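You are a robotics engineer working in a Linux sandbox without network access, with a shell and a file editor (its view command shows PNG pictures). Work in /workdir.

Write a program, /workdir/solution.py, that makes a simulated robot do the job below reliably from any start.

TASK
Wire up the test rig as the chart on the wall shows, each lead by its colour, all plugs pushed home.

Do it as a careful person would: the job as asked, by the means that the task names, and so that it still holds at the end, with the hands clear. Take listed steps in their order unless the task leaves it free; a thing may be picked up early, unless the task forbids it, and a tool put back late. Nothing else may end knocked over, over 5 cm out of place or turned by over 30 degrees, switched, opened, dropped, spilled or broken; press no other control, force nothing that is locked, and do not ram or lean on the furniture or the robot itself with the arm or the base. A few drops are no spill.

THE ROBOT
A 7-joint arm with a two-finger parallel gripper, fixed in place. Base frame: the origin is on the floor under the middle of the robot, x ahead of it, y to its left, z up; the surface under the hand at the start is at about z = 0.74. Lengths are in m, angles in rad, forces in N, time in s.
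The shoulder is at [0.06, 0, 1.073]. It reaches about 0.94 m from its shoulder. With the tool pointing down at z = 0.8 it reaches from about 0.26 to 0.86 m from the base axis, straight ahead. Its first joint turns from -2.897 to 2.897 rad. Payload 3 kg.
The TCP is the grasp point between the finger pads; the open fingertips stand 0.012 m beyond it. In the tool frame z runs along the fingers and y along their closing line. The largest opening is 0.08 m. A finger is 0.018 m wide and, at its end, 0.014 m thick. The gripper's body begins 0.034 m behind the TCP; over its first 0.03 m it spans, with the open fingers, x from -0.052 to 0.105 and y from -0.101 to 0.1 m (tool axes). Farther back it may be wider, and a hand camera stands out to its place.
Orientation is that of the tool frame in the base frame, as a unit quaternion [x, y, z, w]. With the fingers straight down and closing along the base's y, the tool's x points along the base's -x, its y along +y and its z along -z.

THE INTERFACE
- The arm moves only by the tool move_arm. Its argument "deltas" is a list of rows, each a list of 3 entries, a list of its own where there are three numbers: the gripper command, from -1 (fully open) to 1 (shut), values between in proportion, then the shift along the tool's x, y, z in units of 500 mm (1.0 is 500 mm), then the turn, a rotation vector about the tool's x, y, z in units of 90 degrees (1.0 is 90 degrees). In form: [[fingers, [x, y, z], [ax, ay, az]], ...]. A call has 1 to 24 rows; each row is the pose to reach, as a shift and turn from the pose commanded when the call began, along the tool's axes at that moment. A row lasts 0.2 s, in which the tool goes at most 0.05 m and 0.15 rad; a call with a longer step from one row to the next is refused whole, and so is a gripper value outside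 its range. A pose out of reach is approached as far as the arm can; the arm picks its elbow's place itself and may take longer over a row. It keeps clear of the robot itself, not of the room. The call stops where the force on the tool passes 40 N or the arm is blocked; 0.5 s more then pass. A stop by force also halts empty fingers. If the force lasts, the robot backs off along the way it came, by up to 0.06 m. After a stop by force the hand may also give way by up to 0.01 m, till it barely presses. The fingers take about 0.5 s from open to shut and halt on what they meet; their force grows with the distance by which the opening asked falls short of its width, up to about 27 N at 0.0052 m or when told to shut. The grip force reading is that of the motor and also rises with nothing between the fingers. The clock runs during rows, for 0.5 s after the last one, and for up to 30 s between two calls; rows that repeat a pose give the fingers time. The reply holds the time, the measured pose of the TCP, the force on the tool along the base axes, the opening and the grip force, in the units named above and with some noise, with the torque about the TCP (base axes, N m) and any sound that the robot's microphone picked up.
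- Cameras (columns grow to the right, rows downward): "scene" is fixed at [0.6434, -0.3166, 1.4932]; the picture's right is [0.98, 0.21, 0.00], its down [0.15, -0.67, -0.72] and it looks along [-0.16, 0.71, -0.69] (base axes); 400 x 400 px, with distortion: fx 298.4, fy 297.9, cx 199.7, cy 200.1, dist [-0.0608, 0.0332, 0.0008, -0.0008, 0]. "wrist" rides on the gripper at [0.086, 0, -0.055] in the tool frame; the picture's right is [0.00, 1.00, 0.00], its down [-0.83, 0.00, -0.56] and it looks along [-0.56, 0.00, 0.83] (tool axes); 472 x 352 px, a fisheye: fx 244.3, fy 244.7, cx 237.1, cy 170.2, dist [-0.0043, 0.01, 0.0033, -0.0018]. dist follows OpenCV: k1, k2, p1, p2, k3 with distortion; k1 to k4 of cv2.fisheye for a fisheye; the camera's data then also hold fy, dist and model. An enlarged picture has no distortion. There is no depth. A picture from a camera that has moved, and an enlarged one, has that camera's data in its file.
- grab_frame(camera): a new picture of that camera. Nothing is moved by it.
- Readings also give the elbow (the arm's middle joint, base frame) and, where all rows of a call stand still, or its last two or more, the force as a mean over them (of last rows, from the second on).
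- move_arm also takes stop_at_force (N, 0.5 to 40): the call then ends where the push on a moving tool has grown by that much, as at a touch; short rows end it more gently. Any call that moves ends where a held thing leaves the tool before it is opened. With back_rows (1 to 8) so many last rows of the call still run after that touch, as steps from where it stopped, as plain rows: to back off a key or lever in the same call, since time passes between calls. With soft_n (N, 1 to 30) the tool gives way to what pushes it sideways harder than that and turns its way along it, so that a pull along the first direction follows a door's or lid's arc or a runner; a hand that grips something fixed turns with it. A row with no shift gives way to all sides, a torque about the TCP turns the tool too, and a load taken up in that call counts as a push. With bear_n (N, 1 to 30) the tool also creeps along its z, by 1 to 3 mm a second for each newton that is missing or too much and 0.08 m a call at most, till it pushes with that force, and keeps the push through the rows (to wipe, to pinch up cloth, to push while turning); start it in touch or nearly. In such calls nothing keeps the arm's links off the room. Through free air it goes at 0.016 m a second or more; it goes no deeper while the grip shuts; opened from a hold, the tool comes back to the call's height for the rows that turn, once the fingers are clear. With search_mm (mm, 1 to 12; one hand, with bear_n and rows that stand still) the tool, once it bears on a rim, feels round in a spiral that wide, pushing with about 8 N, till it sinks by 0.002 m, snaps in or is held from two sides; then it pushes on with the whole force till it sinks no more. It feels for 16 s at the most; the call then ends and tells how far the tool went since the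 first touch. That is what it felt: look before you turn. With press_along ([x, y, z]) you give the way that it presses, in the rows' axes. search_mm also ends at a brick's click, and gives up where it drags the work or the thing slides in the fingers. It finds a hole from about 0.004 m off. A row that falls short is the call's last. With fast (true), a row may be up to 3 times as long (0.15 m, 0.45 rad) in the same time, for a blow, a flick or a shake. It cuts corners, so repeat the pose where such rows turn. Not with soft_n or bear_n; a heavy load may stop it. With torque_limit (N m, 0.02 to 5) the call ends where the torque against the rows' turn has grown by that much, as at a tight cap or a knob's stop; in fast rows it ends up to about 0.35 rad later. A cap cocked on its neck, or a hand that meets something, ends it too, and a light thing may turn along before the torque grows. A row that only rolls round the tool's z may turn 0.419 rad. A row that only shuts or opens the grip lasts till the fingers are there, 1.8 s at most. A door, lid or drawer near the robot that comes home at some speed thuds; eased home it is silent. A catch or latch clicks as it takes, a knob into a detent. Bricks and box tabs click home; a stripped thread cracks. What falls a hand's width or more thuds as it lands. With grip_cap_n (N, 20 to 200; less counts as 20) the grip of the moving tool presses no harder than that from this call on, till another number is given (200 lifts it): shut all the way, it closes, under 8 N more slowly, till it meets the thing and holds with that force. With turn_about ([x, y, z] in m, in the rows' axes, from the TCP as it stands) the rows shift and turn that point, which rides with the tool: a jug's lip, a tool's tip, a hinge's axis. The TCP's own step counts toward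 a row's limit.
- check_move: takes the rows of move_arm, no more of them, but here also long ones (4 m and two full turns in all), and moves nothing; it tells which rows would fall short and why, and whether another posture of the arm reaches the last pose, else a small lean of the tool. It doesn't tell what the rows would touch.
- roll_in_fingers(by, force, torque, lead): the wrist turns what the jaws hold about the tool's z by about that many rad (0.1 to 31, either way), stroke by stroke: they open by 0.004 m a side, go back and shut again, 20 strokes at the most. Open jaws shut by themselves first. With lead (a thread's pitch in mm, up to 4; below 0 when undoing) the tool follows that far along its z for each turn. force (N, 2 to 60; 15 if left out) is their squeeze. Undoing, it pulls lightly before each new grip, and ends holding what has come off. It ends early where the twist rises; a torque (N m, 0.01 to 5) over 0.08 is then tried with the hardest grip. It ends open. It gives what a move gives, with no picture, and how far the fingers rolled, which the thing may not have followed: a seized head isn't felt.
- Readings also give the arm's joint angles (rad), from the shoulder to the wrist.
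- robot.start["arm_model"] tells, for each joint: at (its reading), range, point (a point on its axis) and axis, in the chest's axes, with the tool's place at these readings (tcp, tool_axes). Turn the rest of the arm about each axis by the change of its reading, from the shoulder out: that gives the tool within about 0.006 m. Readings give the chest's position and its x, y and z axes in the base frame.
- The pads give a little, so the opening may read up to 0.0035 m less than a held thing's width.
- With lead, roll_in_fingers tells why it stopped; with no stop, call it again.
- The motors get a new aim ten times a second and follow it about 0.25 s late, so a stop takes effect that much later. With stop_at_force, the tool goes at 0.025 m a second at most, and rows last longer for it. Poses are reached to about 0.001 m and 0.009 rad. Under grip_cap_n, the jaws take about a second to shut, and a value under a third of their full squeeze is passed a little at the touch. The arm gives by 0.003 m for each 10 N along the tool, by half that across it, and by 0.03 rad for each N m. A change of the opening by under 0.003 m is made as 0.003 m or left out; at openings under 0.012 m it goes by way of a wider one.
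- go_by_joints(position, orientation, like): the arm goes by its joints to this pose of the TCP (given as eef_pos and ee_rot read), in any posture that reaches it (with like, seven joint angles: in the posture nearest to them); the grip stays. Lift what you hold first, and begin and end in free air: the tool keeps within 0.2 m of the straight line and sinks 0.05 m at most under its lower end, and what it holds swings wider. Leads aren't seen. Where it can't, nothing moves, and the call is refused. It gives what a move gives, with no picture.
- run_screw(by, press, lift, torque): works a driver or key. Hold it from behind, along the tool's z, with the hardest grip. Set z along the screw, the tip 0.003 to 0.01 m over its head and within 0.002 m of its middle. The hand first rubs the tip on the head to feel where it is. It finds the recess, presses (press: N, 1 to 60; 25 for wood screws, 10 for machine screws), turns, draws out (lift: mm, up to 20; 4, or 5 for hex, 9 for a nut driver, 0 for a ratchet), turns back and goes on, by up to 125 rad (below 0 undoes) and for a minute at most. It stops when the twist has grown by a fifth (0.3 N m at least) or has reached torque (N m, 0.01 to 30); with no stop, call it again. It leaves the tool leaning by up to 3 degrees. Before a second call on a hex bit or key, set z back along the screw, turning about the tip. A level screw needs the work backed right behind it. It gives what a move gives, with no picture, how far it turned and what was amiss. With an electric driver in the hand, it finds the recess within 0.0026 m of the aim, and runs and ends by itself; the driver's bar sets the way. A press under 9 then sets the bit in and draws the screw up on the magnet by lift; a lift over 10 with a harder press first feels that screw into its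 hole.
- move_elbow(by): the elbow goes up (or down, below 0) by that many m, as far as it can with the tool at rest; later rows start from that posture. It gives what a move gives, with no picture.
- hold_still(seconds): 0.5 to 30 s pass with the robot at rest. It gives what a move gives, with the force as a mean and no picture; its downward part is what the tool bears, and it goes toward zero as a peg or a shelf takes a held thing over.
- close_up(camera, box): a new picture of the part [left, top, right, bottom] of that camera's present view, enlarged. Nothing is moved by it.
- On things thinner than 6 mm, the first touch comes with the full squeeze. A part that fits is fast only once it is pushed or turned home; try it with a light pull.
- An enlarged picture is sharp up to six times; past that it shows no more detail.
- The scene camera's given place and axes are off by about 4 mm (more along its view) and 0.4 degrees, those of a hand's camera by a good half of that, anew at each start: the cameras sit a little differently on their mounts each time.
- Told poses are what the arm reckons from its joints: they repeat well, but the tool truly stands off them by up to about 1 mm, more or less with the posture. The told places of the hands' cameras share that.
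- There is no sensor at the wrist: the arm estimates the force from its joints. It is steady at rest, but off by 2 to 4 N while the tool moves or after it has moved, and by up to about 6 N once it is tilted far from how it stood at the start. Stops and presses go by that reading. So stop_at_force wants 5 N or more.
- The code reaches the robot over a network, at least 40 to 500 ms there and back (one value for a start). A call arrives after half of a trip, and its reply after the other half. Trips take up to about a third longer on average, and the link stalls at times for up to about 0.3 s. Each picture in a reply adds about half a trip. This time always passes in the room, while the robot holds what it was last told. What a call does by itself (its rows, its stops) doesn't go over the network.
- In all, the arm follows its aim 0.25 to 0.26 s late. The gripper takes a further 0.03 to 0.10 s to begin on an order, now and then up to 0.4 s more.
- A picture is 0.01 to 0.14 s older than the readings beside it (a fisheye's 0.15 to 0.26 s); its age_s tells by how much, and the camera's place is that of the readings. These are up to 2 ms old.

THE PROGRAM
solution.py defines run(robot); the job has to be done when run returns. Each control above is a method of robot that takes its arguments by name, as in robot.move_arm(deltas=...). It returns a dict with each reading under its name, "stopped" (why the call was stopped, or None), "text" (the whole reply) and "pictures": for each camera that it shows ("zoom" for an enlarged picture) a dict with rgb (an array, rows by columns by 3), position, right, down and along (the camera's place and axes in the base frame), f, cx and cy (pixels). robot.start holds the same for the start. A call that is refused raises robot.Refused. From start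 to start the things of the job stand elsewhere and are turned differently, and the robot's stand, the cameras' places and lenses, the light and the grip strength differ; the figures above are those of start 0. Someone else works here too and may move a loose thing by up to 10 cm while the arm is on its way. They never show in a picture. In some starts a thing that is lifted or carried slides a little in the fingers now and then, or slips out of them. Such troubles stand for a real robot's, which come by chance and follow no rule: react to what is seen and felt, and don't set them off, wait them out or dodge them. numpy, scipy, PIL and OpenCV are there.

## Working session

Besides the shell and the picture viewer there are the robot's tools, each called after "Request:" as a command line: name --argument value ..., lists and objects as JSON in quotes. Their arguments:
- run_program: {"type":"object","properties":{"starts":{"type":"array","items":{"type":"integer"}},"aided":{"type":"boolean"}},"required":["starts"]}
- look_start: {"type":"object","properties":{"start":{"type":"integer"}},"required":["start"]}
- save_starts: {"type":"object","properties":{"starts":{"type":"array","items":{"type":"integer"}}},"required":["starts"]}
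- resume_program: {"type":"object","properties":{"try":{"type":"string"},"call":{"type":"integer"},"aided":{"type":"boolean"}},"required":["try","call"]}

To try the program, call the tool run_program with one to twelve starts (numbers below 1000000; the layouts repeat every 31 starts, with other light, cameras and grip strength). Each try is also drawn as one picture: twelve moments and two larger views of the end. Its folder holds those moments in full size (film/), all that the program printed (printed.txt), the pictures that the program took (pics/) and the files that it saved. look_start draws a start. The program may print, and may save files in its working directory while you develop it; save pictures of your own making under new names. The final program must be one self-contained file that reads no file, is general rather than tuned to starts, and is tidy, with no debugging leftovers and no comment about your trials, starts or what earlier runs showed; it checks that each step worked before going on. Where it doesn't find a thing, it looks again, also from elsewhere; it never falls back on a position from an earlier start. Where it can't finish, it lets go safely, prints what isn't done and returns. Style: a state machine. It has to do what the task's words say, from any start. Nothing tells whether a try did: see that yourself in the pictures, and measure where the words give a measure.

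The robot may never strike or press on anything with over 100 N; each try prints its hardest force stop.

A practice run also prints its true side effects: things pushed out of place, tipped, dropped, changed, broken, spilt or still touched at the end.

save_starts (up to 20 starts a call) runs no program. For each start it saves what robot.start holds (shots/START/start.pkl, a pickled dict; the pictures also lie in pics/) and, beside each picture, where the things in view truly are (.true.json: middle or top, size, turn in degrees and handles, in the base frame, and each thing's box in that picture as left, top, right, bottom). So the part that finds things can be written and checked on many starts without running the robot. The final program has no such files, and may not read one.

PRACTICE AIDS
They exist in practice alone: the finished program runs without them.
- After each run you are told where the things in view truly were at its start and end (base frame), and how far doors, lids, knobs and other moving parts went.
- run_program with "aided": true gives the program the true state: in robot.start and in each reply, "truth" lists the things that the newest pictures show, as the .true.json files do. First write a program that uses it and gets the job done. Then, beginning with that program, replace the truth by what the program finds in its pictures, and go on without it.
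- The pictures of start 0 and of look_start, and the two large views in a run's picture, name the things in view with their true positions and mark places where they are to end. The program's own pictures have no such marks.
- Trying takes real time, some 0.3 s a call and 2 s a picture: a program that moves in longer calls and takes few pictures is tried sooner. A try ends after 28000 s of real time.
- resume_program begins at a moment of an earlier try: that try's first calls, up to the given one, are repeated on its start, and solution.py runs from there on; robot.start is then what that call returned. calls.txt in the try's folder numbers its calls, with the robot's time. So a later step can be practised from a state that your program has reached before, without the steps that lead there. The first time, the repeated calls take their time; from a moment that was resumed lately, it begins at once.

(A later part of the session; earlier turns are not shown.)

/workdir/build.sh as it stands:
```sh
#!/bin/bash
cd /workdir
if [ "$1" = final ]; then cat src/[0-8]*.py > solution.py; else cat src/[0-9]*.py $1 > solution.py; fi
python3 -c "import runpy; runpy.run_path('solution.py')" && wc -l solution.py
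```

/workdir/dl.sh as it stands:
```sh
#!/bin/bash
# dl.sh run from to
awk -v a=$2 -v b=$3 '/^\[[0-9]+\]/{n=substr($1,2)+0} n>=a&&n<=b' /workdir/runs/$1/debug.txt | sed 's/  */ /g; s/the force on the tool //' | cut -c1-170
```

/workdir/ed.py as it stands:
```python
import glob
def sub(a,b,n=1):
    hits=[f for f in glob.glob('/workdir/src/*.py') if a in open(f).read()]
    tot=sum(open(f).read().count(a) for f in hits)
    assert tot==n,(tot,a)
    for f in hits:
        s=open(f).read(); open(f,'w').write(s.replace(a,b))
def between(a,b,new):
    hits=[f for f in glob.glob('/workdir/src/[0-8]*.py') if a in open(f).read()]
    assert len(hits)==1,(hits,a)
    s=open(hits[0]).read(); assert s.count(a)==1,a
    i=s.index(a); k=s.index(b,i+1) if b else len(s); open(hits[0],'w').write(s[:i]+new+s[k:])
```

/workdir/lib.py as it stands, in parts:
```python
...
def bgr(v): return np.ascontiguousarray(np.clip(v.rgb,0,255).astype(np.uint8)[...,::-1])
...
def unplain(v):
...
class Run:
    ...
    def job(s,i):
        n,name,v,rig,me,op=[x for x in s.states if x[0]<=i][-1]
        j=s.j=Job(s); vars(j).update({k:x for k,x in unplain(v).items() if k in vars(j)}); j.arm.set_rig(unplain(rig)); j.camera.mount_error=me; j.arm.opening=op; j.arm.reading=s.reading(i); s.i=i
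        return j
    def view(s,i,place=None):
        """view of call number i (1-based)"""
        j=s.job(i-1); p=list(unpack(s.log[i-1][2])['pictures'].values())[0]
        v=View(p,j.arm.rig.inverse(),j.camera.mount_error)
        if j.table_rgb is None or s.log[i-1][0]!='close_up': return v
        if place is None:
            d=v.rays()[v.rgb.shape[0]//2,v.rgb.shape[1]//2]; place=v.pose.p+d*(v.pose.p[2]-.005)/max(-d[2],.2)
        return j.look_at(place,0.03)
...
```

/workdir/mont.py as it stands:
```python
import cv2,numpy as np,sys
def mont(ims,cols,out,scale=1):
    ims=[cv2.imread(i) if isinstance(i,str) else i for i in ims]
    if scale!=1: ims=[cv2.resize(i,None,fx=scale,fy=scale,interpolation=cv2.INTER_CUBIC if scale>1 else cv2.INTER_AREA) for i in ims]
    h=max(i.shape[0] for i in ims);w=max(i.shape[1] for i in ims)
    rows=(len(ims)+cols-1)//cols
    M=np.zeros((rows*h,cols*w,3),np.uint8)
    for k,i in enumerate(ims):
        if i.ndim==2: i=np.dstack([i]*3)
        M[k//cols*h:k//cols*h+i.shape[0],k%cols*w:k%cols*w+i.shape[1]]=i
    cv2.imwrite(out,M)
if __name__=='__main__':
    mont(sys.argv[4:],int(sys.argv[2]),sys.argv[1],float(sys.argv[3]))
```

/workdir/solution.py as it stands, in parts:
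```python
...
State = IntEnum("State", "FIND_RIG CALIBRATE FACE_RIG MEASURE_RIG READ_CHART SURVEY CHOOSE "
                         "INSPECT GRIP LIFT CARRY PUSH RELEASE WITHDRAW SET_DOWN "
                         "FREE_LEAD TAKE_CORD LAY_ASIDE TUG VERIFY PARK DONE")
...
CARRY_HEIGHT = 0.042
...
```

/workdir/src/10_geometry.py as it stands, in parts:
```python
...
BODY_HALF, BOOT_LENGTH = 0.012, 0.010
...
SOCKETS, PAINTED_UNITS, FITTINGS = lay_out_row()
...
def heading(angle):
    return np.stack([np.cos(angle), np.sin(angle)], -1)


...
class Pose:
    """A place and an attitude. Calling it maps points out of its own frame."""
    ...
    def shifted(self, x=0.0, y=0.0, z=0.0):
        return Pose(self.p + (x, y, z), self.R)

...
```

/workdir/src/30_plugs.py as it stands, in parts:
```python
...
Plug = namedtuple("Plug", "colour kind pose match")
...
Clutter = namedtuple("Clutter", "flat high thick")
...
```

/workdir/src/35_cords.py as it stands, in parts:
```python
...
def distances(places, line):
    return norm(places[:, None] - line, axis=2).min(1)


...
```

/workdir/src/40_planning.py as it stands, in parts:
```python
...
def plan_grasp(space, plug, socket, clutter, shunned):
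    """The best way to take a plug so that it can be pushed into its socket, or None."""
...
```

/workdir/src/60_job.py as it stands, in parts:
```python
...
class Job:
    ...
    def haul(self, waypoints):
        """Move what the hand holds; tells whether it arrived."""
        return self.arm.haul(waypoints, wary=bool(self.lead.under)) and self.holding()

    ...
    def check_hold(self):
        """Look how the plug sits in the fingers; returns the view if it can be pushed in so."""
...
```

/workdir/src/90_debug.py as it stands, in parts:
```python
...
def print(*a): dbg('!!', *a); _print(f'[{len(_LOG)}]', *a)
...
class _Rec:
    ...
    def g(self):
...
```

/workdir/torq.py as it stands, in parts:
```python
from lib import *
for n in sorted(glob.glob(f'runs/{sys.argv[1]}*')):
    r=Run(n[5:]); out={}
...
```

View /workdir/v/a.png

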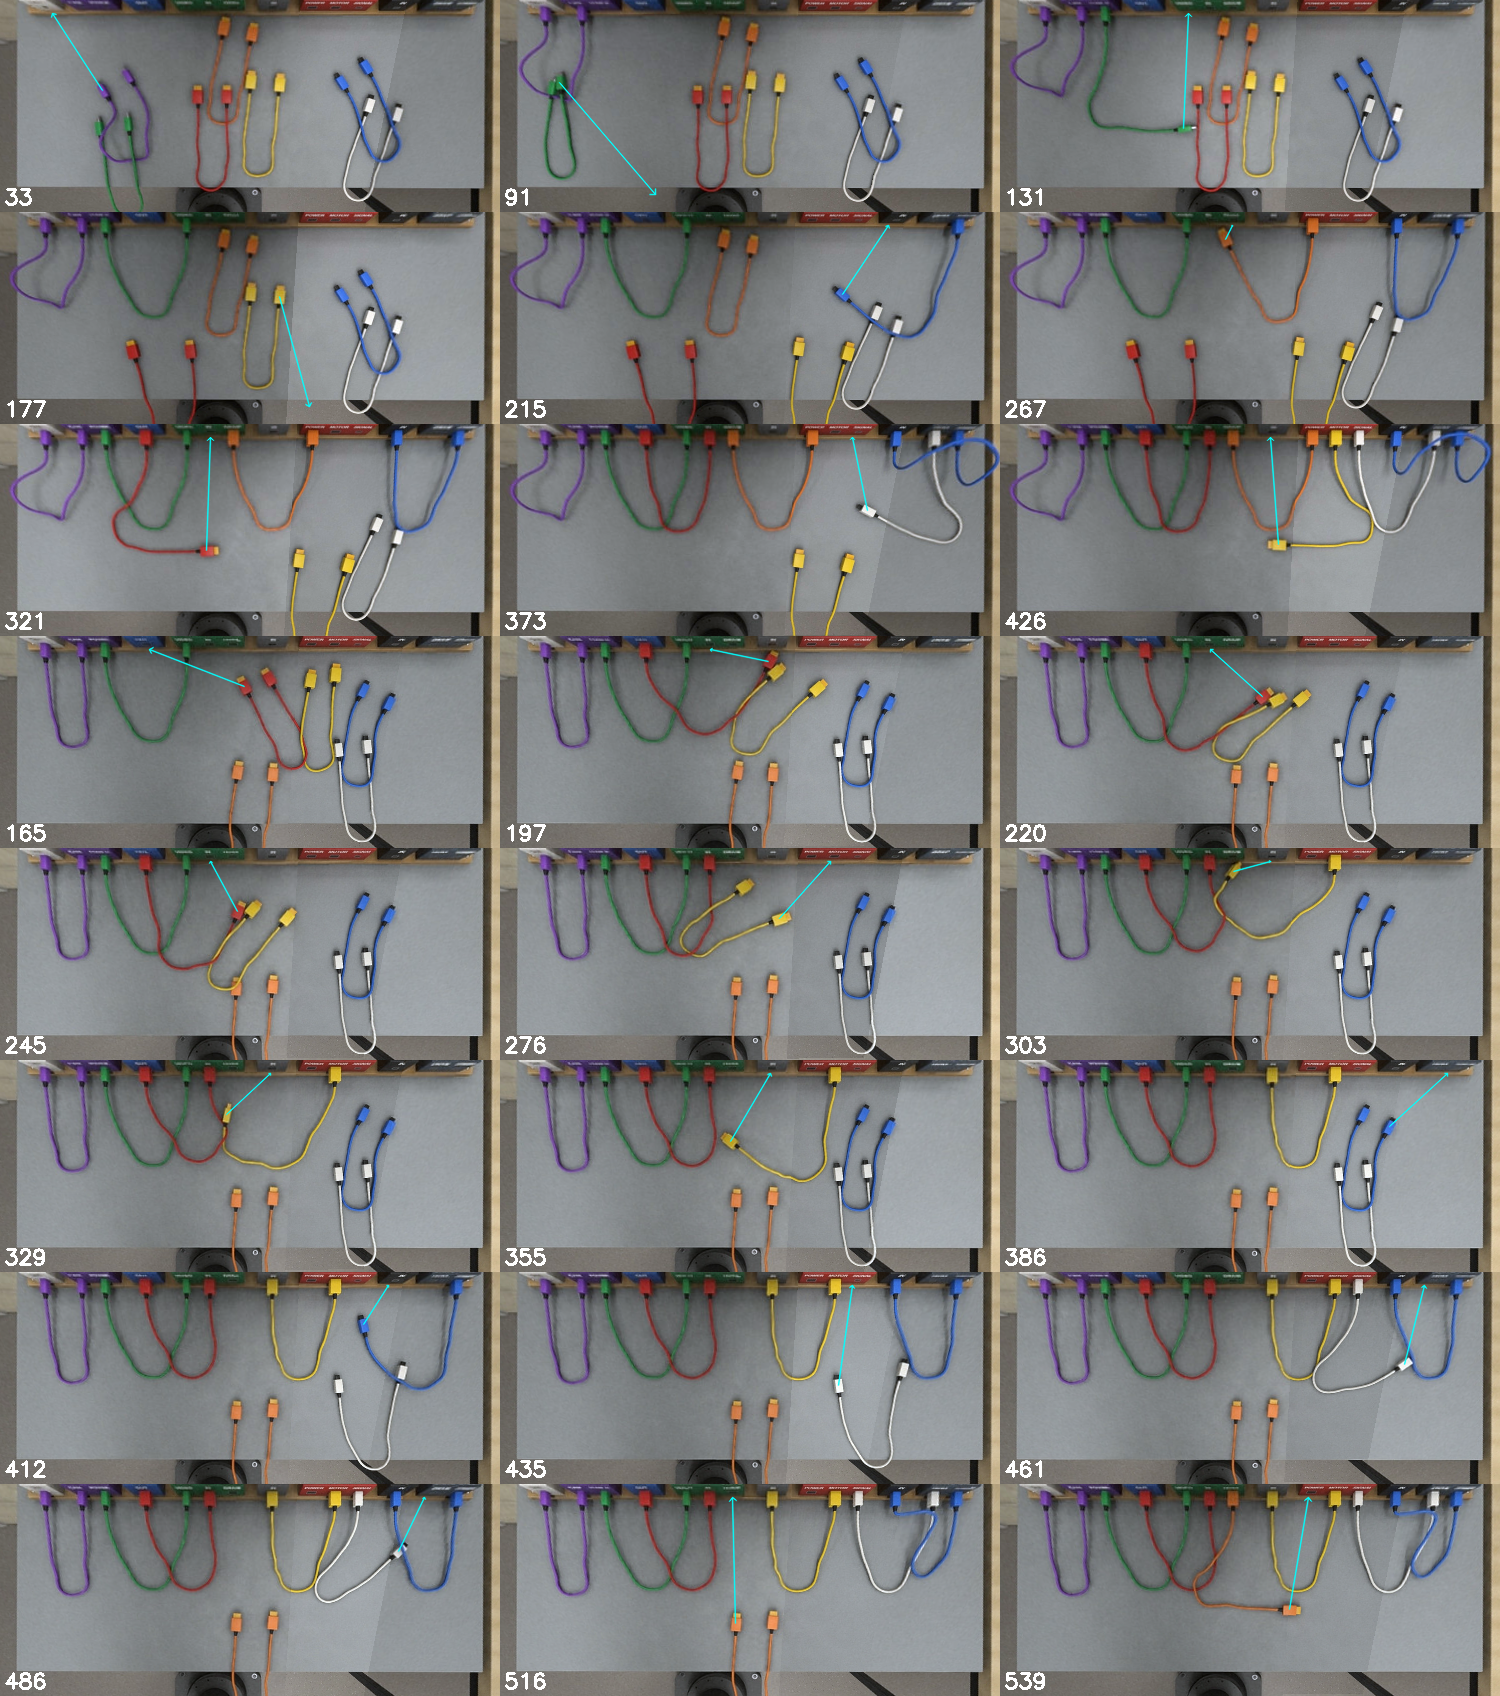

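```bash
cd /workdir && python3 - <<'E'
from ed import *
between('''        """Raise the plug and look how it is held."""''','''            return State.CARRY''','''        """Raise the plug, backing it out from under a cord that crosses its tip, and look how it is held."""
        pose, tip = self.arm.pose, self.plug.pose([(BODY_HALF + 0.004, 0, 0)])[:, :2]
        if any(distances(tip, lead.cord)[0] < 0.014 for lead in self.leads if lead is not self.lead):
            pose = pose.shifted(*-0.02 * heading(np.clip(self.plug.pose.yaw, -1.5, 1.5)))
        up = pose.shifted(z=CARRY_HEIGHT - (pose * self.hold).p[2])
        if self.haul([pose.shifted(z=0.008), up.shifted(x=min(-0.04 - up.p[0], 0))]) and self.check_hold():
''')
E
./build.sh; python3 - <<'E'
from lib import *
r=Run('019_start26'); j=r.job(40); E=np.zeros((0,2))
for s in SOCKETS:
    p=Plug('red',s.kind,Pose((-0.1,s.y,0.0055)),1); t=time.time(); g=plan_grasp(j.arm.space,p,s,Clutter(E,E,E),[]); print(round(np.degrees(g.pose.pitch)),g.hold.p*1000,round(g.cost),round(time.time()-t,2),end='; ')
E
```

```text
1663 solution.py
0 [ 4.   0.  -8.5] 8 0.09; 0 [ 2.   0.  -8.5] 7 0.1; 6 [ 2.3088  0.     -9.6666] 8 0.08; 0 [ 2.   0.  -8.5] 7 0.09; 0 [ 2.   0.  -8.5] 7 0.09; 0 [ 2.   0.  -8.5] 7 0.09; 0 [ 2.   0.  -8.5] 7 0.09; 12 [  2.3989   0.     -10.8335] 8 0.07; 0 [ 2.   0.  -8.5] 7 0.1; 0 [ 2.   0.  -8.5] 7 0.1; 0 [ 2.   0.  -8.5] 7 0.1; 0 [ 2.   0.  -8.5] 7 0.09; 12 [  2.3989   0.     -10.8335] 9 0.08; 18 [  2.2788   0.     -11.9588] 10 0.07; 
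```

Request:
run_program --starts '[29,30,31,33,35,36,37,38,39,40,41,42]'

```text
start 29: the program ran to its end; ended at 627 s after 488 calls; force stops 0; side effects: none; picture: runs/021_start29/film.png
truly, at the start (base frame, m): green lead middle [0.598, 0.274, 0.742]; green plug middle [0.705, 0.27, 0.745], turned -106.0 degrees; green plug middle [0.691, 0.22, 0.745], turned -106.0 degrees; purple lead middle [0.633, 0.101, 0.742]; purple plug middle [0.732, 0.144, 0.745], turned -80.0 degrees; purple plug middle [0.739, 0.094, 0.745], turned -80.0 degrees; orange lead middle [0.609, 0.073, 0.744]; orange plug middle [0.714, 0.054, 0.746], turned -113.0 degrees; orange plug middle [0.693, 0.009, 0.745], turned -114.0 degrees; red lead middle [0.612, -0.086, 0.742]; red plug middle [0.71, -0.043, 0.745], turned -80.0 degrees; red plug middle [0.719, -0.094, 0.745], turned -80.0 degrees; yellow lead middle [0.562, -0.166, 0.742]; yellow plug middle [0.66, -0.146, 0.745], turned -101.0 degrees; yellow plug middle [0.67, -0.198, 0.745], turned -92.0 degrees; blue lead middle [0.484, -0.163, 0.743]
truly, at the end (base frame, m): green lead middle [0.663, 0.115, 0.752]; green plug middle [0.763, 0.185, 0.763], turned -90.0 degrees; green plug middle [0.763, 0.045, 0.763], turned -90.0 degrees; purple lead middle [0.659, 0.258, 0.752]; purple plug middle [0.763, 0.289, 0.763], turned -90.0 degrees; purple plug middle [0.763, 0.225, 0.763], turned -90.0 degrees; orange lead middle [0.663, -0.104, 0.752]; orange plug middle [0.762, -0.035, 0.763], turned -90.0 degrees; orange plug middle [0.762, -0.171, 0.763], turned -90.0 degrees; red lead middle [0.661, 0.061, 0.753]; red plug middle [0.762, 0.115, 0.763], turned -90.0 degrees; red plug middle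 [0.762, 0.005, 0.763], turned -90.0 degrees; yellow lead middle [0.661, -0.158, 0.751]; yellow plug middle [0.762, -0.103, 0.763], turned -90.0 degrees; yellow plug middle [0.762, -0.211, 0.763], turned -90.0 degrees; blue lead middle [0.661, -0.369, 0.753]
[488] All plugs are home.
t=627 real=902 cpu=51 calls=488

start 30: the program ran to its end; ended at 944 s after 527 calls; force stops 0; side effects: none; picture: runs/021_start30/film.png
truly, at the start (base frame, m): green lead middle [0.241, 0.67, 0.742]; green plug middle [0.33, 0.731, 0.745], turned -70.0 degrees; green plug middle [0.348, 0.682, 0.745], turned -70.0 degrees; purple lead middle [0.346, 0.469, 0.742]; purple plug middle [0.336, 0.576, 0.745], turned -9.0 degrees; purple plug middle [0.388, 0.568, 0.745], turned -9.0 degrees; orange lead middle [0.437, 0.425, 0.742]; orange plug middle [0.433, 0.532, 0.745], turned -12.0 degrees; orange plug middle [0.484, 0.521, 0.745], turned -12.0 degrees; red lead middle [0.475, 0.316, 0.742]; red plug middle [0.481, 0.423, 0.745], turned -17.0 degrees; red plug middle [0.53, 0.408, 0.745], turned -17.0 degrees; yellow lead middle [0.532, 0.378, 0.744]; yellow plug middle [0.574, 0.477, 0.745], turned -66.0 degrees; yellow plug middle [0.595, 0.43, 0.745], turned -66.0 degrees; blue lead middle [0.57, 0.174, 0.742]
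truly, at the end (base frame, m): green lead middle [0.388, 0.55, 0.753]; green plug middle [0.409, 0.67, 0.763], turned -45.0 degrees; green plug middle [0.508, 0.571, 0.763], turned -45.0 degrees; purple lead middle [0.284, 0.649, 0.752]; purple plug middle [0.335, 0.744, 0.763], turned -45.0 degrees; purple plug middle [0.38, 0.698, 0.763], turned -45.0 degrees; orange lead middle [0.542, 0.396, 0.752]; orange plug middle [0.564, 0.514, 0.763], turned -45.0 degrees; orange plug middle [0.66, 0.418, 0.763], turned -45.0 degrees; red lead middle [0.425, 0.51, 0.751]; red plug middle [0.457, 0.62, 0.763], turned -45.0 degrees; red plug middle [0.535, 0.542, 0.763], turned -45.0 degrees; yellow lead middle [0.608, 0.345, 0.752]; yellow plug middle [0.612, 0.466, 0.763], turned -45.0 degrees; yellow plug middle [0.688, 0.389, 0.763], turned -45.0 degrees; blue lead middle [0.728, 0.207, 0.753]
[527] All plugs are home.
t=944 real=1228 cpu=56 calls=527

start 31: the program ran to its end; ended at 763 s after 502 calls; force stops 0; side effects: none; picture: runs/021_start31/film.png
truly, at the start (base frame, m): green lead middle [0.204, 0.539, 0.744]; green plug middle [0.272, 0.622, 0.745], turned -53.0 degrees; green plug middle [0.303, 0.58, 0.746], turned -53.0 degrees; purple lead middle [0.277, 0.557, 0.742]; purple plug middle [0.37, 0.611, 0.745], turned -74.0 degrees; purple plug middle [0.385, 0.561, 0.745], turned -74.0 degrees; orange lead middle [0.333, 0.367, 0.742]; orange plug middle [0.404, 0.447, 0.745], turned -56.0 degrees; orange plug middle [0.433, 0.404, 0.745], turned -56.0 degrees; red lead middle [0.431, 0.357, 0.742]; red plug middle [0.499, 0.442, 0.745], turned -60.0 degrees; red plug middle [0.525, 0.397, 0.745], turned -60.0 degrees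; yellow lead middle [0.525, 0.31, 0.742]; yellow plug middle [0.621, 0.356, 0.745], turned -79.0 degrees; yellow plug middle [0.631, 0.305, 0.745], turned -79.0 degrees; blue lead middle [0.67, 0.165, 0.742]
truly, at the end (base frame, m): green lead middle [0.388, 0.48, 0.752]; green plug middle [0.408, 0.599, 0.763], turned -45.0 degrees; green plug middle [0.507, 0.5, 0.763], turned -45.0 degrees; purple lead middle [0.284, 0.578, 0.752]; purple plug middle [0.335, 0.673, 0.763], turned -45.0 degrees; purple plug middle [0.38, 0.628, 0.763], turned -45.0 degrees; orange lead middle [0.542, 0.325, 0.753]; orange plug middle [0.564, 0.443, 0.763], turned -45.0 degrees; orange plug middle [0.66, 0.347, 0.763], turned -45.0 degrees; red lead middle [0.432, 0.434, 0.752]; red plug middle [0.457, 0.55, 0.763], turned -45.0 degrees; red plug middle [0.535, 0.471, 0.763], turned -45.0 degrees; yellow lead middle [0.579, 0.285, 0.751]; yellow plug middle [0.612, 0.395, 0.763], turned -45.0 degrees; yellow plug middle [0.688, 0.319, 0.763], turned -45.0 degrees; blue lead middle [0.729, 0.136, 0.752]
[412] white lead: the plug didn't get to the socket in good order
[502] All plugs are home.
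t=762 real=1005 cpu=50 calls=502

start 33: the program ran to its end; ended at 611 s after 458 calls; force stops 0; side effects: none; picture: runs/021_start33/film.png
truly, at the start (base frame, m): green lead middle [0.213, 0.586, 0.742]; green plug middle [0.294, 0.657, 0.745], turned -63.0 degrees; green plug middle [0.318, 0.611, 0.745], turned -63.0 degrees; purple lead middle [0.328, 0.523, 0.742]; purple plug middle [0.395, 0.607, 0.745], turned -53.0 degrees; purple plug middle [0.426, 0.565, 0.745], turned -53.0 degrees; orange lead middle [0.414, 0.468, 0.742]; orange plug middle [0.505, 0.523, 0.745], turned -73.0 degrees; orange plug middle [0.521, 0.474, 0.745], turned -73.0 degrees; red lead middle [0.51, 0.347, 0.742]; red plug middle [0.556, 0.443, 0.745], turned -40.0 degrees; red plug middle [0.596, 0.41, 0.745], turned -40.0 degrees; yellow lead middle [0.437, 0.254, 0.743]; yellow plug middle [0.501, 0.341, 0.746], turned -51.0 degrees; yellow plug middle [0.532, 0.299, 0.745], turned -50.0 degrees; blue lead middle [0.569, 0.258, 0.742]
truly, at the end (base frame, m): green lead middle [0.422, 0.516, 0.753]; green plug middle [0.444, 0.635, 0.763], turned -45.0 degrees; green plug middle [0.543, 0.536, 0.763], turned -45.0 degrees; purple lead middle [0.319, 0.614, 0.752]; purple plug middle [0.37, 0.708, 0.763], turned -45.0 degrees; purple plug middle [0.415, 0.663, 0.763], turned -45.0 degrees; orange lead middle [0.577, 0.361, 0.752]; orange plug middle [0.599, 0.479, 0.763], turned -45.0 degrees; orange plug middle [0.695, 0.382, 0.763], turned -45.0 degrees; red lead middle [0.461, 0.474, 0.751]; red plug middle [0.493, 0.585, 0.763], turned -45.0 degrees; red plug middle [0.571, 0.507, 0.763], turned -45.0 degrees; yellow lead middle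 [0.613, 0.322, 0.752]; yellow plug middle [0.647, 0.431, 0.763], turned -45.0 degrees; yellow plug middle [0.723, 0.354, 0.763], turned -45.0 degrees; blue lead middle [0.764, 0.171, 0.753]
[458] All plugs are home.
t=611 real=895 cpu=49 calls=458

start 35: the program ran to its end; ended at 685 s after 544 calls; force stops 2, the hardest at 56 N; side effects: none; picture: runs/021_start35/film.png
truly, at the start (base frame, m): green lead middle [0.17, 0.736, 0.742]; green plug middle [0.267, 0.782, 0.745], turned -79.0 degrees; green plug middle [0.277, 0.731, 0.745], turned -79.0 degrees; purple lead middle [0.281, 0.52, 0.742]; purple plug middle [0.337, 0.611, 0.745], turned -46.0 degrees; purple plug middle [0.373, 0.574, 0.745], turned -46.0 degrees; orange lead middle [0.379, 0.417, 0.742]; orange plug middle [0.386, 0.523, 0.745], turned -18.0 degrees; orange plug middle [0.436, 0.507, 0.745], turned -18.0 degrees; red lead middle [0.426, 0.491, 0.747]; red plug middle [0.524, 0.52, 0.745], turned -82.0 degrees; red plug middle [0.531, 0.468, 0.745], turned -82.0 degrees; yellow lead middle [0.477, 0.32, 0.743]; yellow plug middle [0.546, 0.402, 0.745], turned -55.0 degrees; yellow plug middle [0.578, 0.356, 0.746], turned -55.0 degrees; blue lead middle [0.57, 0.327, 0.742]
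truly, at the end (base frame, m): green lead middle [0.352, 0.586, 0.754]; green plug middle [0.373, 0.705, 0.763], turned -45.0 degrees; green plug middle [0.472, 0.606, 0.763], turned -45.0 degrees; purple lead middle [0.25, 0.682, 0.752]; purple plug middle [0.299, 0.779, 0.763], turned -45.0 degrees; purple plug middle [0.345, 0.734, 0.763], turned -45.0 degrees; orange lead middle [0.507, 0.431, 0.753]; orange plug middle [0.528, 0.55, 0.763], turned -45.0 degrees; orange plug middle [0.624, 0.453, 0.763], turned -45.0 degrees; red lead middle [0.385, 0.551, 0.752]; red plug middle [0.422, 0.656, 0.763], turned -45.0 degrees; red plug middle [0.5, 0.578, 0.763], turned -45.0 degrees; yellow lead middle [0.543, 0.392, 0.751]; yellow plug middle [0.576, 0.501, 0.763], turned -45.0 degrees; yellow plug middle [0.653, 0.425, 0.763], turned -45.0 degrees; blue lead middle [0.693, 0.242, 0.752]
[47] purple lead: the fingers didn't get the cord alone
[149] red lead: the fingers can't get at the cord's middle
[544] All plugs are home.
t=685 real=1015 cpu=58 calls=544

start 36: the program ran to its end; ended at 697 s after 503 calls; force stops 0; side effects: none; picture: runs/021_start36/film.png
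truly, at the start (base frame, m): green lead middle [0.25, 0.588, 0.742]; green plug middle [0.329, 0.661, 0.745], turned -62.0 degrees; green plug middle [0.354, 0.615, 0.745], turned -62.0 degrees; purple lead middle [0.385, 0.447, 0.742]; purple plug middle [0.429, 0.546, 0.745], turned -38.0 degrees; purple plug middle [0.47, 0.513, 0.745], turned -38.0 degrees; orange lead middle [0.507, 0.335, 0.743]; orange plug middle [0.574, 0.41, 0.745], turned -47.0 degrees; orange plug middle [0.609, 0.372, 0.745], turned -47.0 degrees; red lead middle [0.42, 0.311, 0.742]; red plug middle [0.479, 0.4, 0.745], turned -48.0 degrees; red plug middle [0.514, 0.361, 0.745], turned -48.0 degrees; yellow lead middle [0.512, 0.148, 0.742]; yellow plug middle [0.565, 0.241, 0.745], turned -44.0 degrees; yellow plug middle [0.603, 0.204, 0.745], turned -44.0 degrees; blue lead middle [0.693, 0.073, 0.742]
truly, at the end (base frame, m): green lead middle [0.422, 0.445, 0.754]; green plug middle [0.444, 0.564, 0.763], turned -45.0 degrees; green plug middle [0.543, 0.465, 0.763], turned -45.0 degrees; purple lead middle [0.319, 0.543, 0.751]; purple plug middle [0.37, 0.638, 0.763], turned -45.0 degrees; purple plug middle [0.416, 0.592, 0.763], turned -45.0 degrees; orange lead middle [0.571, 0.298, 0.75]; orange plug middle [0.599, 0.408, 0.763], turned -45.0 degrees; orange plug middle [0.695, 0.312, 0.763], turned -45.0 degrees; red lead middle [0.461, 0.403, 0.751]; red plug middle [0.493, 0.514, 0.763], turned -45.0 degrees; red plug middle [0.571, 0.436, 0.763], turned -45.0 degrees; yellow lead middle [0.614, 0.25, 0.752]; yellow plug middle [0.647, 0.36, 0.763], turned -45.0 degrees; yellow plug middle [0.723, 0.283, 0.763], turned -45.0 degrees; blue lead middle [0.764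, 0.1, 0.751]
[503] All plugs are home.
t=697 real=1026 cpu=53 calls=503

start 37: the program ran to its end; ended at 672 s after 488 calls; force stops 0; side effects: none; picture: runs/021_start37/film.png
truly, at the start (base frame, m): green lead middle [0.287, 0.5, 0.742]; green plug middle [0.287, 0.607, 0.745], turned -14.0 degrees; green plug middle [0.338, 0.595, 0.745], turned -14.0 degrees; purple lead middle [0.356, 0.388, 0.742]; purple plug middle [0.343, 0.494, 0.745], turned -9.0 degrees; purple plug middle [0.394, 0.488, 0.745], turned -8.0 degrees; orange lead middle [0.36, 0.342, 0.745]; orange plug middle [0.435, 0.412, 0.746], turned -60.0 degrees; orange plug middle [0.452, 0.391, 0.746], turned -50.0 degrees; red lead middle [0.421, 0.304, 0.742]; red plug middle [0.497, 0.378, 0.745], turned -59.0 degrees; red plug middle [0.524, 0.334, 0.745], turned -60.0 degrees; yellow lead middle [0.538, 0.298, 0.746]; yellow plug middle [0.586, 0.391, 0.745], turned -40.0 degrees; yellow plug middle [0.625, 0.358, 0.745], turned -40.0 degrees; blue lead middle [0.502, 0.145, 0.742]
truly, at the end (base frame, m): green lead middle [0.388, 0.48, 0.752]; green plug middle [0.409, 0.599, 0.763], turned -45.0 degrees; green plug middle [0.507, 0.5, 0.763], turned -46.0 degrees; purple lead middle [0.286, 0.576, 0.751]; purple plug middle [0.335, 0.673, 0.763], turned -45.0 degrees; purple plug middle [0.38, 0.628, 0.763], turned -45.0 degrees; orange lead middle [0.541, 0.325, 0.753]; orange plug middle [0.563, 0.443, 0.763], turned -45.0 degrees; orange plug middle [0.66, 0.347, 0.763], turned -45.0 degrees; red lead middle [0.424, 0.44, 0.752]; red plug middle [0.457, 0.549, 0.763], turned -45.0 degrees; red plug middle [0.535, 0.472, 0.763], turned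 -45.0 degrees; yellow lead middle [0.578, 0.286, 0.754]; yellow plug middle [0.612, 0.395, 0.763], turned -45.0 degrees; yellow plug middle [0.688, 0.319, 0.763], turned -45.0 degrees; blue lead middle [0.728, 0.136, 0.752]
[488] All plugs are home.
t=672 real=943 cpu=49 calls=488

start 38: the program ran to its end; ended at 584 s after 467 calls; force stops 0; side effects: none; picture: runs/021_start38/film.png
truly, at the start (base frame, m): green lead middle [0.199, 0.393, 0.742]; green plug middle [0.27, 0.473, 0.745], turned -56.0 degrees; green plug middle [0.3, 0.43, 0.745], turned -56.0 degrees; purple lead middle [0.389, 0.418, 0.748]; purple plug middle [0.403, 0.523, 0.745], turned -22.0 degrees; purple plug middle [0.451, 0.504, 0.745], turned -22.0 degrees; orange lead middle [0.353, 0.376, 0.742]; orange plug middle [0.44, 0.437, 0.745], turned -69.0 degrees; orange plug middle [0.458, 0.388, 0.745], turned -69.0 degrees; red lead middle [0.482, 0.351, 0.742]; red plug middle [0.544, 0.437, 0.745], turned -49.0 degrees; red plug middle [0.578, 0.398, 0.745], turned -49.0 degrees; yellow lead middle [0.511, 0.156, 0.742]; yellow plug middle [0.556, 0.253, 0.745], turned -39.0 degrees; yellow plug middle [0.596, 0.22, 0.745], turned -39.0 degrees; blue lead middle [0.607, 0.178, 0.742]
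truly, at the end (base frame, m): green lead middle [0.388, 0.48, 0.752]; green plug middle [0.409, 0.599, 0.763], turned -45.0 degrees; green plug middle [0.507, 0.5, 0.763], turned -45.0 degrees; purple lead middle [0.285, 0.578, 0.755]; purple plug middle [0.335, 0.673, 0.763], turned -45.0 degrees; purple plug middle [0.38, 0.628, 0.763], turned -45.0 degrees; orange lead middle [0.542, 0.325, 0.752]; orange plug middle [0.563, 0.443, 0.763], turned -45.0 degrees; orange plug middle [0.66, 0.347, 0.763], turned -45.0 degrees; red lead middle [0.424, 0.44, 0.752]; red plug middle [0.457, 0.549, 0.763], turned -45.0 degrees; red plug middle [0.535, 0.472, 0.763], turned -45.0 degrees; yellow lead middle [0.577, 0.287, 0.751]; yellow plug middle [0.612, 0.395, 0.763], turned -45.0 degrees; yellow plug middle [0.688, 0.319, 0.763], turned -45.0 degrees; blue lead middle [0.734, 0.131, 0.751]
[405] white lead: the plug didn't come up in good order
[467] All plugs are home.
t=584 real=893 cpu=49 calls=467

start 39: the program ran to its end; ended at 583 s after 448 calls; force stops 0; side effects: none; picture: runs/021_start39/film.png
truly, at the start (base frame, m): green lead middle [0.111, 0.646, 0.742]; green plug middle [0.19, 0.719, 0.745], turned -62.0 degrees; green plug middle [0.215, 0.673, 0.745], turned -62.0 degrees; purple lead middle [0.293, 0.538, 0.742]; purple plug middle [0.344, 0.633, 0.745], turned -42.0 degrees; purple plug middle [0.382, 0.598, 0.745], turned -42.0 degrees; orange lead middle [0.395, 0.429, 0.744]; orange plug middle [0.408, 0.534, 0.745], turned -21.0 degrees; orange plug middle [0.456, 0.516, 0.745], turned -21.0 degrees; red lead middle [0.272, 0.393, 0.742]; red plug middle [0.35, 0.466, 0.745], turned -60.0 degrees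; red plug middle [0.375, 0.421, 0.745], turned -60.0 degrees; yellow lead middle [0.527, 0.244, 0.746]; yellow plug middle [0.485, 0.339, 0.746], turned 1.0 degrees; yellow plug middle [0.57, 0.353, 0.746], turned -12.0 degrees; blue lead middle [0.549, 0.247, 0.742]
truly, at the end (base frame, m): green lead middle [0.317, 0.55, 0.752]; green plug middle [0.338, 0.67, 0.763], turned -45.0 degrees; green plug middle [0.437, 0.571, 0.763], turned -45.0 degrees; purple lead middle [0.213, 0.649, 0.752]; purple plug middle [0.264, 0.744, 0.763], turned -45.0 degrees; purple plug middle [0.309, 0.698, 0.763], turned -45.0 degrees; orange lead middle [0.471, 0.396, 0.754]; orange plug middle [0.493, 0.514, 0.763], turned -45.0 degrees; orange plug middle [0.589, 0.418, 0.763], turned -45.0 degrees; red lead middle [0.354, 0.511, 0.752]; red plug middle [0.387, 0.62, 0.763], turned -45.0 degrees; red plug middle [0.464, 0.542, 0.763], turned -45.0 degrees; yellow lead middle [0.508, 0.356, 0.751]; yellow plug middle [0.541, 0.466, 0.763], turned -45.0 degrees; yellow plug middle [0.617, 0.389, 0.763], turned -45.0 degrees; blue lead middle [0.658, 0.206, 0.752]
[448] All plugs are home.
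t=582 real=860 cpu=50 calls=448

start 40: the program ran to its end; ended at 755 s after 510 calls; force stops 0; side effects: none; picture: runs/021_start40/film.png
truly, at the start (base frame, m): green lead middle [0.132, 0.623, 0.742]; green plug middle [0.195, 0.711, 0.745], turned -49.0 degrees; green plug middle [0.229, 0.671, 0.745], turned -49.0 degrees; purple lead middle [0.21, 0.48, 0.742]; purple plug middle [0.273, 0.567, 0.745], turned -51.0 degrees; purple plug middle [0.306, 0.527, 0.745], turned -51.0 degrees; orange lead middle [0.289, 0.469, 0.742]; orange plug middle [0.372, 0.54, 0.745], turned -74.0 degrees; orange plug middle [0.387, 0.49, 0.745], turned -74.0 degrees; red lead middle [0.413, 0.352, 0.742]; red plug middle [0.427, 0.458, 0.745], turned -21.0 degrees; red plug middle [0.475, 0.439, 0.745], turned -21.0 degrees; yellow lead middle [0.429, 0.256, 0.744]; yellow plug middle [0.461, 0.355, 0.745], turned -35.0 degrees; yellow plug middle [0.515, 0.328, 0.748], turned -39.0 degrees; blue lead middle [0.502, 0.303, 0.742]
truly, at the end (base frame, m): green lead middle [0.317, 0.55, 0.751]; green plug middle [0.338, 0.67, 0.763], turned -45.0 degrees; green plug middle [0.437, 0.571, 0.763], turned -45.0 degrees; purple lead middle [0.213, 0.649, 0.752]; purple plug middle [0.264, 0.744, 0.763], turned -45.0 degrees; purple plug middle [0.309, 0.698, 0.763], turned -45.0 degrees; orange lead middle [0.478, 0.39, 0.754]; orange plug middle [0.493, 0.514, 0.763], turned -45.0 degrees; orange plug middle [0.589, 0.418, 0.763], turned -46.0 degrees; red lead middle [0.354, 0.51, 0.752]; red plug middle [0.387, 0.62, 0.763], turned -45.0 degrees; red plug middle [0.464, 0.542, 0.763], turned -45.0 degrees; yellow lead middle [0.508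, 0.356, 0.752]; yellow plug middle [0.541, 0.466, 0.763], turned -45.0 degrees; yellow plug middle [0.617, 0.389, 0.763], turned -45.0 degrees; blue lead middle [0.657, 0.208, 0.751]
[426] red lead: the fingers didn't get the plug alone
[510] All plugs are home.
t=755 real=1056 cpu=53 calls=510

start 41: the program ran to its end; ended at 578 s after 493 calls; force stops 0; side effects: none; picture: runs/021_start41/film.png
truly, at the start (base frame, m): green lead middle [0.242, 0.435, 0.742]; green plug middle [0.257, 0.541, 0.745], turned -22.0 degrees; green plug middle [0.305, 0.522, 0.745], turned -22.0 degrees; purple lead middle [0.403, 0.456, 0.743]; purple plug middle [0.4, 0.563, 0.745], turned -12.0 degrees; purple plug middle [0.45, 0.552, 0.745], turned -11.0 degrees; orange lead middle [0.388, 0.389, 0.744]; orange plug middle [0.42, 0.493, 0.746], turned -31.0 degrees; orange plug middle [0.469, 0.457, 0.745], turned -35.0 degrees; red lead middle [0.487, 0.417, 0.742]; red plug middle [0.534, 0.512, 0.745], turned -40.0 degrees; red plug middle [0.574, 0.478, 0.745], turned -40.0 degrees; yellow lead middle [0.598, 0.286, 0.742]; yellow plug middle [0.651, 0.368, 0.745], turned -32.0 degrees; yellow plug middle [0.695, 0.34, 0.745], turned -32.0 degrees; blue lead middle [0.599, 0.216, 0.742]
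truly, at the end (base frame, m): green lead middle [0.388, 0.55, 0.753]; green plug middle [0.408, 0.67, 0.763], turned -45.0 degrees; green plug middle [0.507, 0.571, 0.763], turned -45.0 degrees; purple lead middle [0.284, 0.648, 0.751]; purple plug middle [0.335, 0.744, 0.763], turned -45.0 degrees; purple plug middle [0.38, 0.698, 0.763], turned -45.0 degrees; orange lead middle [0.541, 0.396, 0.753]; orange plug middle [0.563, 0.514, 0.763], turned -45.0 degrees; orange plug middle [0.66, 0.418, 0.763], turned -45.0 degrees; red lead middle [0.425, 0.51, 0.751]; red plug middle [0.457, 0.62, 0.763], turned -45.0 degrees; red plug middle [0.535, 0.542, 0.763], turned -45.0 degrees; yellow lead middle [0.568, 0.37, 0.752]; yellow plug middle [0.612, 0.466, 0.763], turned -45.0 degrees; yellow plug middle [0.688, 0.389, 0.763], turned -45.0 degrees; blue lead middle [0.729, 0.206, 0.752]
[95] purple lead: the plug didn't go in
[493] All plugs are home.
t=578 real=897 cpu=52 calls=493

start 42: the program ran to its end; ended at 876 s after 498 calls; force stops 0; side effects: none; picture: runs/021_start42/film.png
truly, at the start (base frame, m): green lead middle [0.181, 0.545, 0.742]; green plug middle [0.182, 0.653, 0.745], turned -15.0 degrees; green plug middle [0.232, 0.64, 0.745], turned -15.0 degrees; purple lead middle [0.348, 0.545, 0.744]; purple plug middle [0.419, 0.599, 0.745], turned -46.0 degrees; purple plug middle [0.457, 0.562, 0.745], turned -46.0 degrees; orange lead middle [0.332, 0.468, 0.742]; orange plug middle [0.385, 0.56, 0.745], turned -45.0 degrees; orange plug middle [0.422, 0.524, 0.745], turned -45.0 degrees; red lead middle [0.468, 0.413, 0.742]; red plug middle [0.494, 0.516, 0.745], turned -28.0 degrees; red plug middle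 [0.54, 0.491, 0.745], turned -28.0 degrees; yellow lead middle [0.565, 0.343, 0.743]; yellow plug middle [0.563, 0.441, 0.745], turned -13.0 degrees; yellow plug middle [0.613, 0.429, 0.745], turned -13.0 degrees; blue lead middle [0.481, 0.244, 0.742]
truly, at the end (base frame, m): green lead middle [0.352, 0.586, 0.751]; green plug middle [0.373, 0.705, 0.763], turned -45.0 degrees; green plug middle [0.472, 0.606, 0.763], turned -45.0 degrees; purple lead middle [0.234, 0.719, 0.752]; purple plug middle [0.3, 0.779, 0.763], turned -45.0 degrees; purple plug middle [0.345, 0.734, 0.763], turned -45.0 degrees; orange lead middle [0.507, 0.431, 0.752]; orange plug middle [0.528, 0.549, 0.763], turned -45.0 degrees; orange plug middle [0.624, 0.453, 0.763], turned -45.0 degrees; red lead middle [0.389, 0.546, 0.752]; red plug middle [0.422, 0.656, 0.763], turned -45.0 degrees; red plug middle [0.5, 0.578, 0.763], turned -45.0 degrees; yellow lead middle [0.547, 0.396, 0.751]; yellow plug middle [0.576, 0.501, 0.763], turned -45.0 degrees; yellow plug middle [0.653, 0.425, 0.763], turned -45.0 degrees; blue lead middle [0.693, 0.242, 0.752]
[498] All plugs are home.
t=876 real=1130 cpu=52 calls=498
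```

```bash
cd /workdir && cp -r src old/src_021 && cat > ends.py <<'E'
from lib import *
rows=[]
for n in sorted(glob.glob(f'runs/{sys.argv[1]}*')):
    r=Run(n[5:]); row={}
    for i,k,p in r.fits:
        p=unplain(p)
        if [x for x in r.states if x[0]<i][-1][1]=='verify':
            row[int(np.argmin([abs(s.y-p.pose.p[1]) for s in SOCKETS]))]=i
    for s in range(14):
        im=cv2.resize(np.ascontiguousarray(np.clip(bgr(r.view(row[s]))[70:430,56:416][::-1,::-1]*1.4,0,255).astype(np.uint8)),(120,120),interpolation=cv2.INTER_AREA) if s in row else np.zeros((120,120,3),np.uint8)
        if s==0: cv2.putText(im,n.split('start')[1],(2,114),0,.6,(0,255,255),2)
        rows.append(im)
mont(rows,14,'v/a.png')
E
rm -f v/a.png; python3 ends.py 021; ./dl.sh 021_start35 36 46; grep -B3 "passed its" runs/021_start35/debug.txt | tail -4 | sed 's/  */ /g' | cut -c1-170;  ./dl.sh 021_start31 402 411; ./dl.sh 021_start38 394 404; ./dl.sh 021_start41 84 94
```

```text
[37] t=30 choose
 -> purple [-105. 208.4 5.5] [0.2 0. 0. ] m=0.85 socket 0 aside 0.35 under set() []
[37] t=30 take_cord
 mv 45 [-274.7 182.9 13.6] [94.8 -0.2 0.2] F [-0.2 0.6 -1. ] w 0.007 stopped in row 1: passed its limit at 56 N (the []
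!! purple lead: the fingers didn't get the cord alone
 cord grasp [-273.3 183.3 13.3] [94.7 0. 0. ] cost 1 w 0.014
[169] t=229 choose
 -> red [-81.1 15.7 5.5] [-3.5 0.1 -0.1] m=0.82 socket 3 aside 0.13141711865985867 under set() []
[169] t=229 take_cord
 mv 174 [-236.9 24.2 13.4] [75.5 -0.1 0.1] F [ 2.3 -0.9 -0.7] w 0.0138 stopped in row 2: the force on the tool passed its limit at 49 N (the []
[402] t=626 grip
 fit 404 white [-241.2 -180.1 5. ] [10.2 0.1 -0. ] m=0.95 d [ 0.1 -0. 0. ] [-0. 0. -0.]
 hold [ 2.1 0. -9.6] [0. 0.1 0. ] w 0.0122
[409] t=637 lift
 fit 411 white [-241.2 -180.5 41.8] [10.1 0.2 -0.1] m=0.86 d [-0.1 0.2 -0.2] [ 0. -0.1 -0. ]
 hold [ 2. 0.2 -9.8] [ 0. -0. -0.] w 0.0122
[411] t=638 carry
 mv 412 [-160. -182.2 51. ] [ 6.1 -0.1 0.3] F [ 0.6 0.6 -0.3] w 0.0 stopped in row 6: the held thing left the tool; the commanded pose is []
!! white lead: the plug didn't get to the socket in good order
 hold [ 2. 0.2 -9.8] [ 0. -0. -0.] w 0.0
[394] t=496 choose
 -> white [-207. -325.5 5. ] [-94.4 0.3 0. ] m=0.72 socket 12 aside None under set() []
[394] t=496 inspect
 plug white [-207.6 -322.4 5. ] [-93.1 0.1 0. ] m=0.96
 grasp [-207.5 -320.4 14. ] [-93.1 0. 0. ] hold [ 2. 0. -9.] [0. 0.1 0. ] gap 4.0 cost 7
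[396] t=502 grip
 fit 398 white [-207.7 -322.8 5. ] [-93.1 0. 0. ] m=0.95 d [ 0.4 -0.1 -0. ] [ 0.1 -0. -0. ]
 hold [ 2.1 0. -8.6] [0. 0.1 0. ] w 0.0122
[403] t=511 lift
 fit 405 white [-208.2 -322.1 42. ] [-93. -0.4 -0.1] m=0.66 d [ 0.1 -0.7 -0.1] [ 0.1 -0.5 -0. ]
 fit 405 white [-208.3 -324.5 42.9] [-93. 12.5 -0.1] m=0.70 d [ 2.4 -0.7 0.7] [ 0.1 12.3 -0. ]
!! white lead: the plug didn't come up in good order
 hold [ 4.5 -0.7 -7.8] [ 0.1 12.4 -0. ] w 0.0122
[85] t=102 lift
 fit 87 purple [-65.1 151. 42.6] [-41. -1.5 -0.1] m=0.84 d [ 0.8 0. -0.1] [ 0. -1.3 -0. ]
 hold [ 3.5 0. -8.6] [ 0. -1.3 -0. ] w 0.0103
[87] t=104 carry
 fit 90 purple [-38.7 290.1 23.6] [ 0.4 1.4 -0.1] m=0.80 d [ 1.2 -0.7 0.1] [-0.1 1.4 0. ]
 fit 90 purple [-37. 290.2 24.6] [ 0.5 13.1 -0.1] m=0.81 d [ 2.9 -0.7 1. ] [ 0. 13. -0.]
 hold [ 6.5 -0.6 -7.6] [ 0. 11.7 -0. ] w 0.0103
 hole home [-17. 291.3 31.4] [ 0.1 -10.4 0.5]
[93] t=111 push
 mv 94 [-23.6 292.3 30.6] [ -0. -10.8 0.7] F [-0.7 -0.8 -0.4] w 0.0103 stopped in row 8: changed by as much as was aske []
 mv 95 [-23.7 291.3 31.1] [ 0. -10. 0.4] F [-0.8 -0.4 0.1] w 0.0103 []
!! purple lead: the plug didn't go in
```

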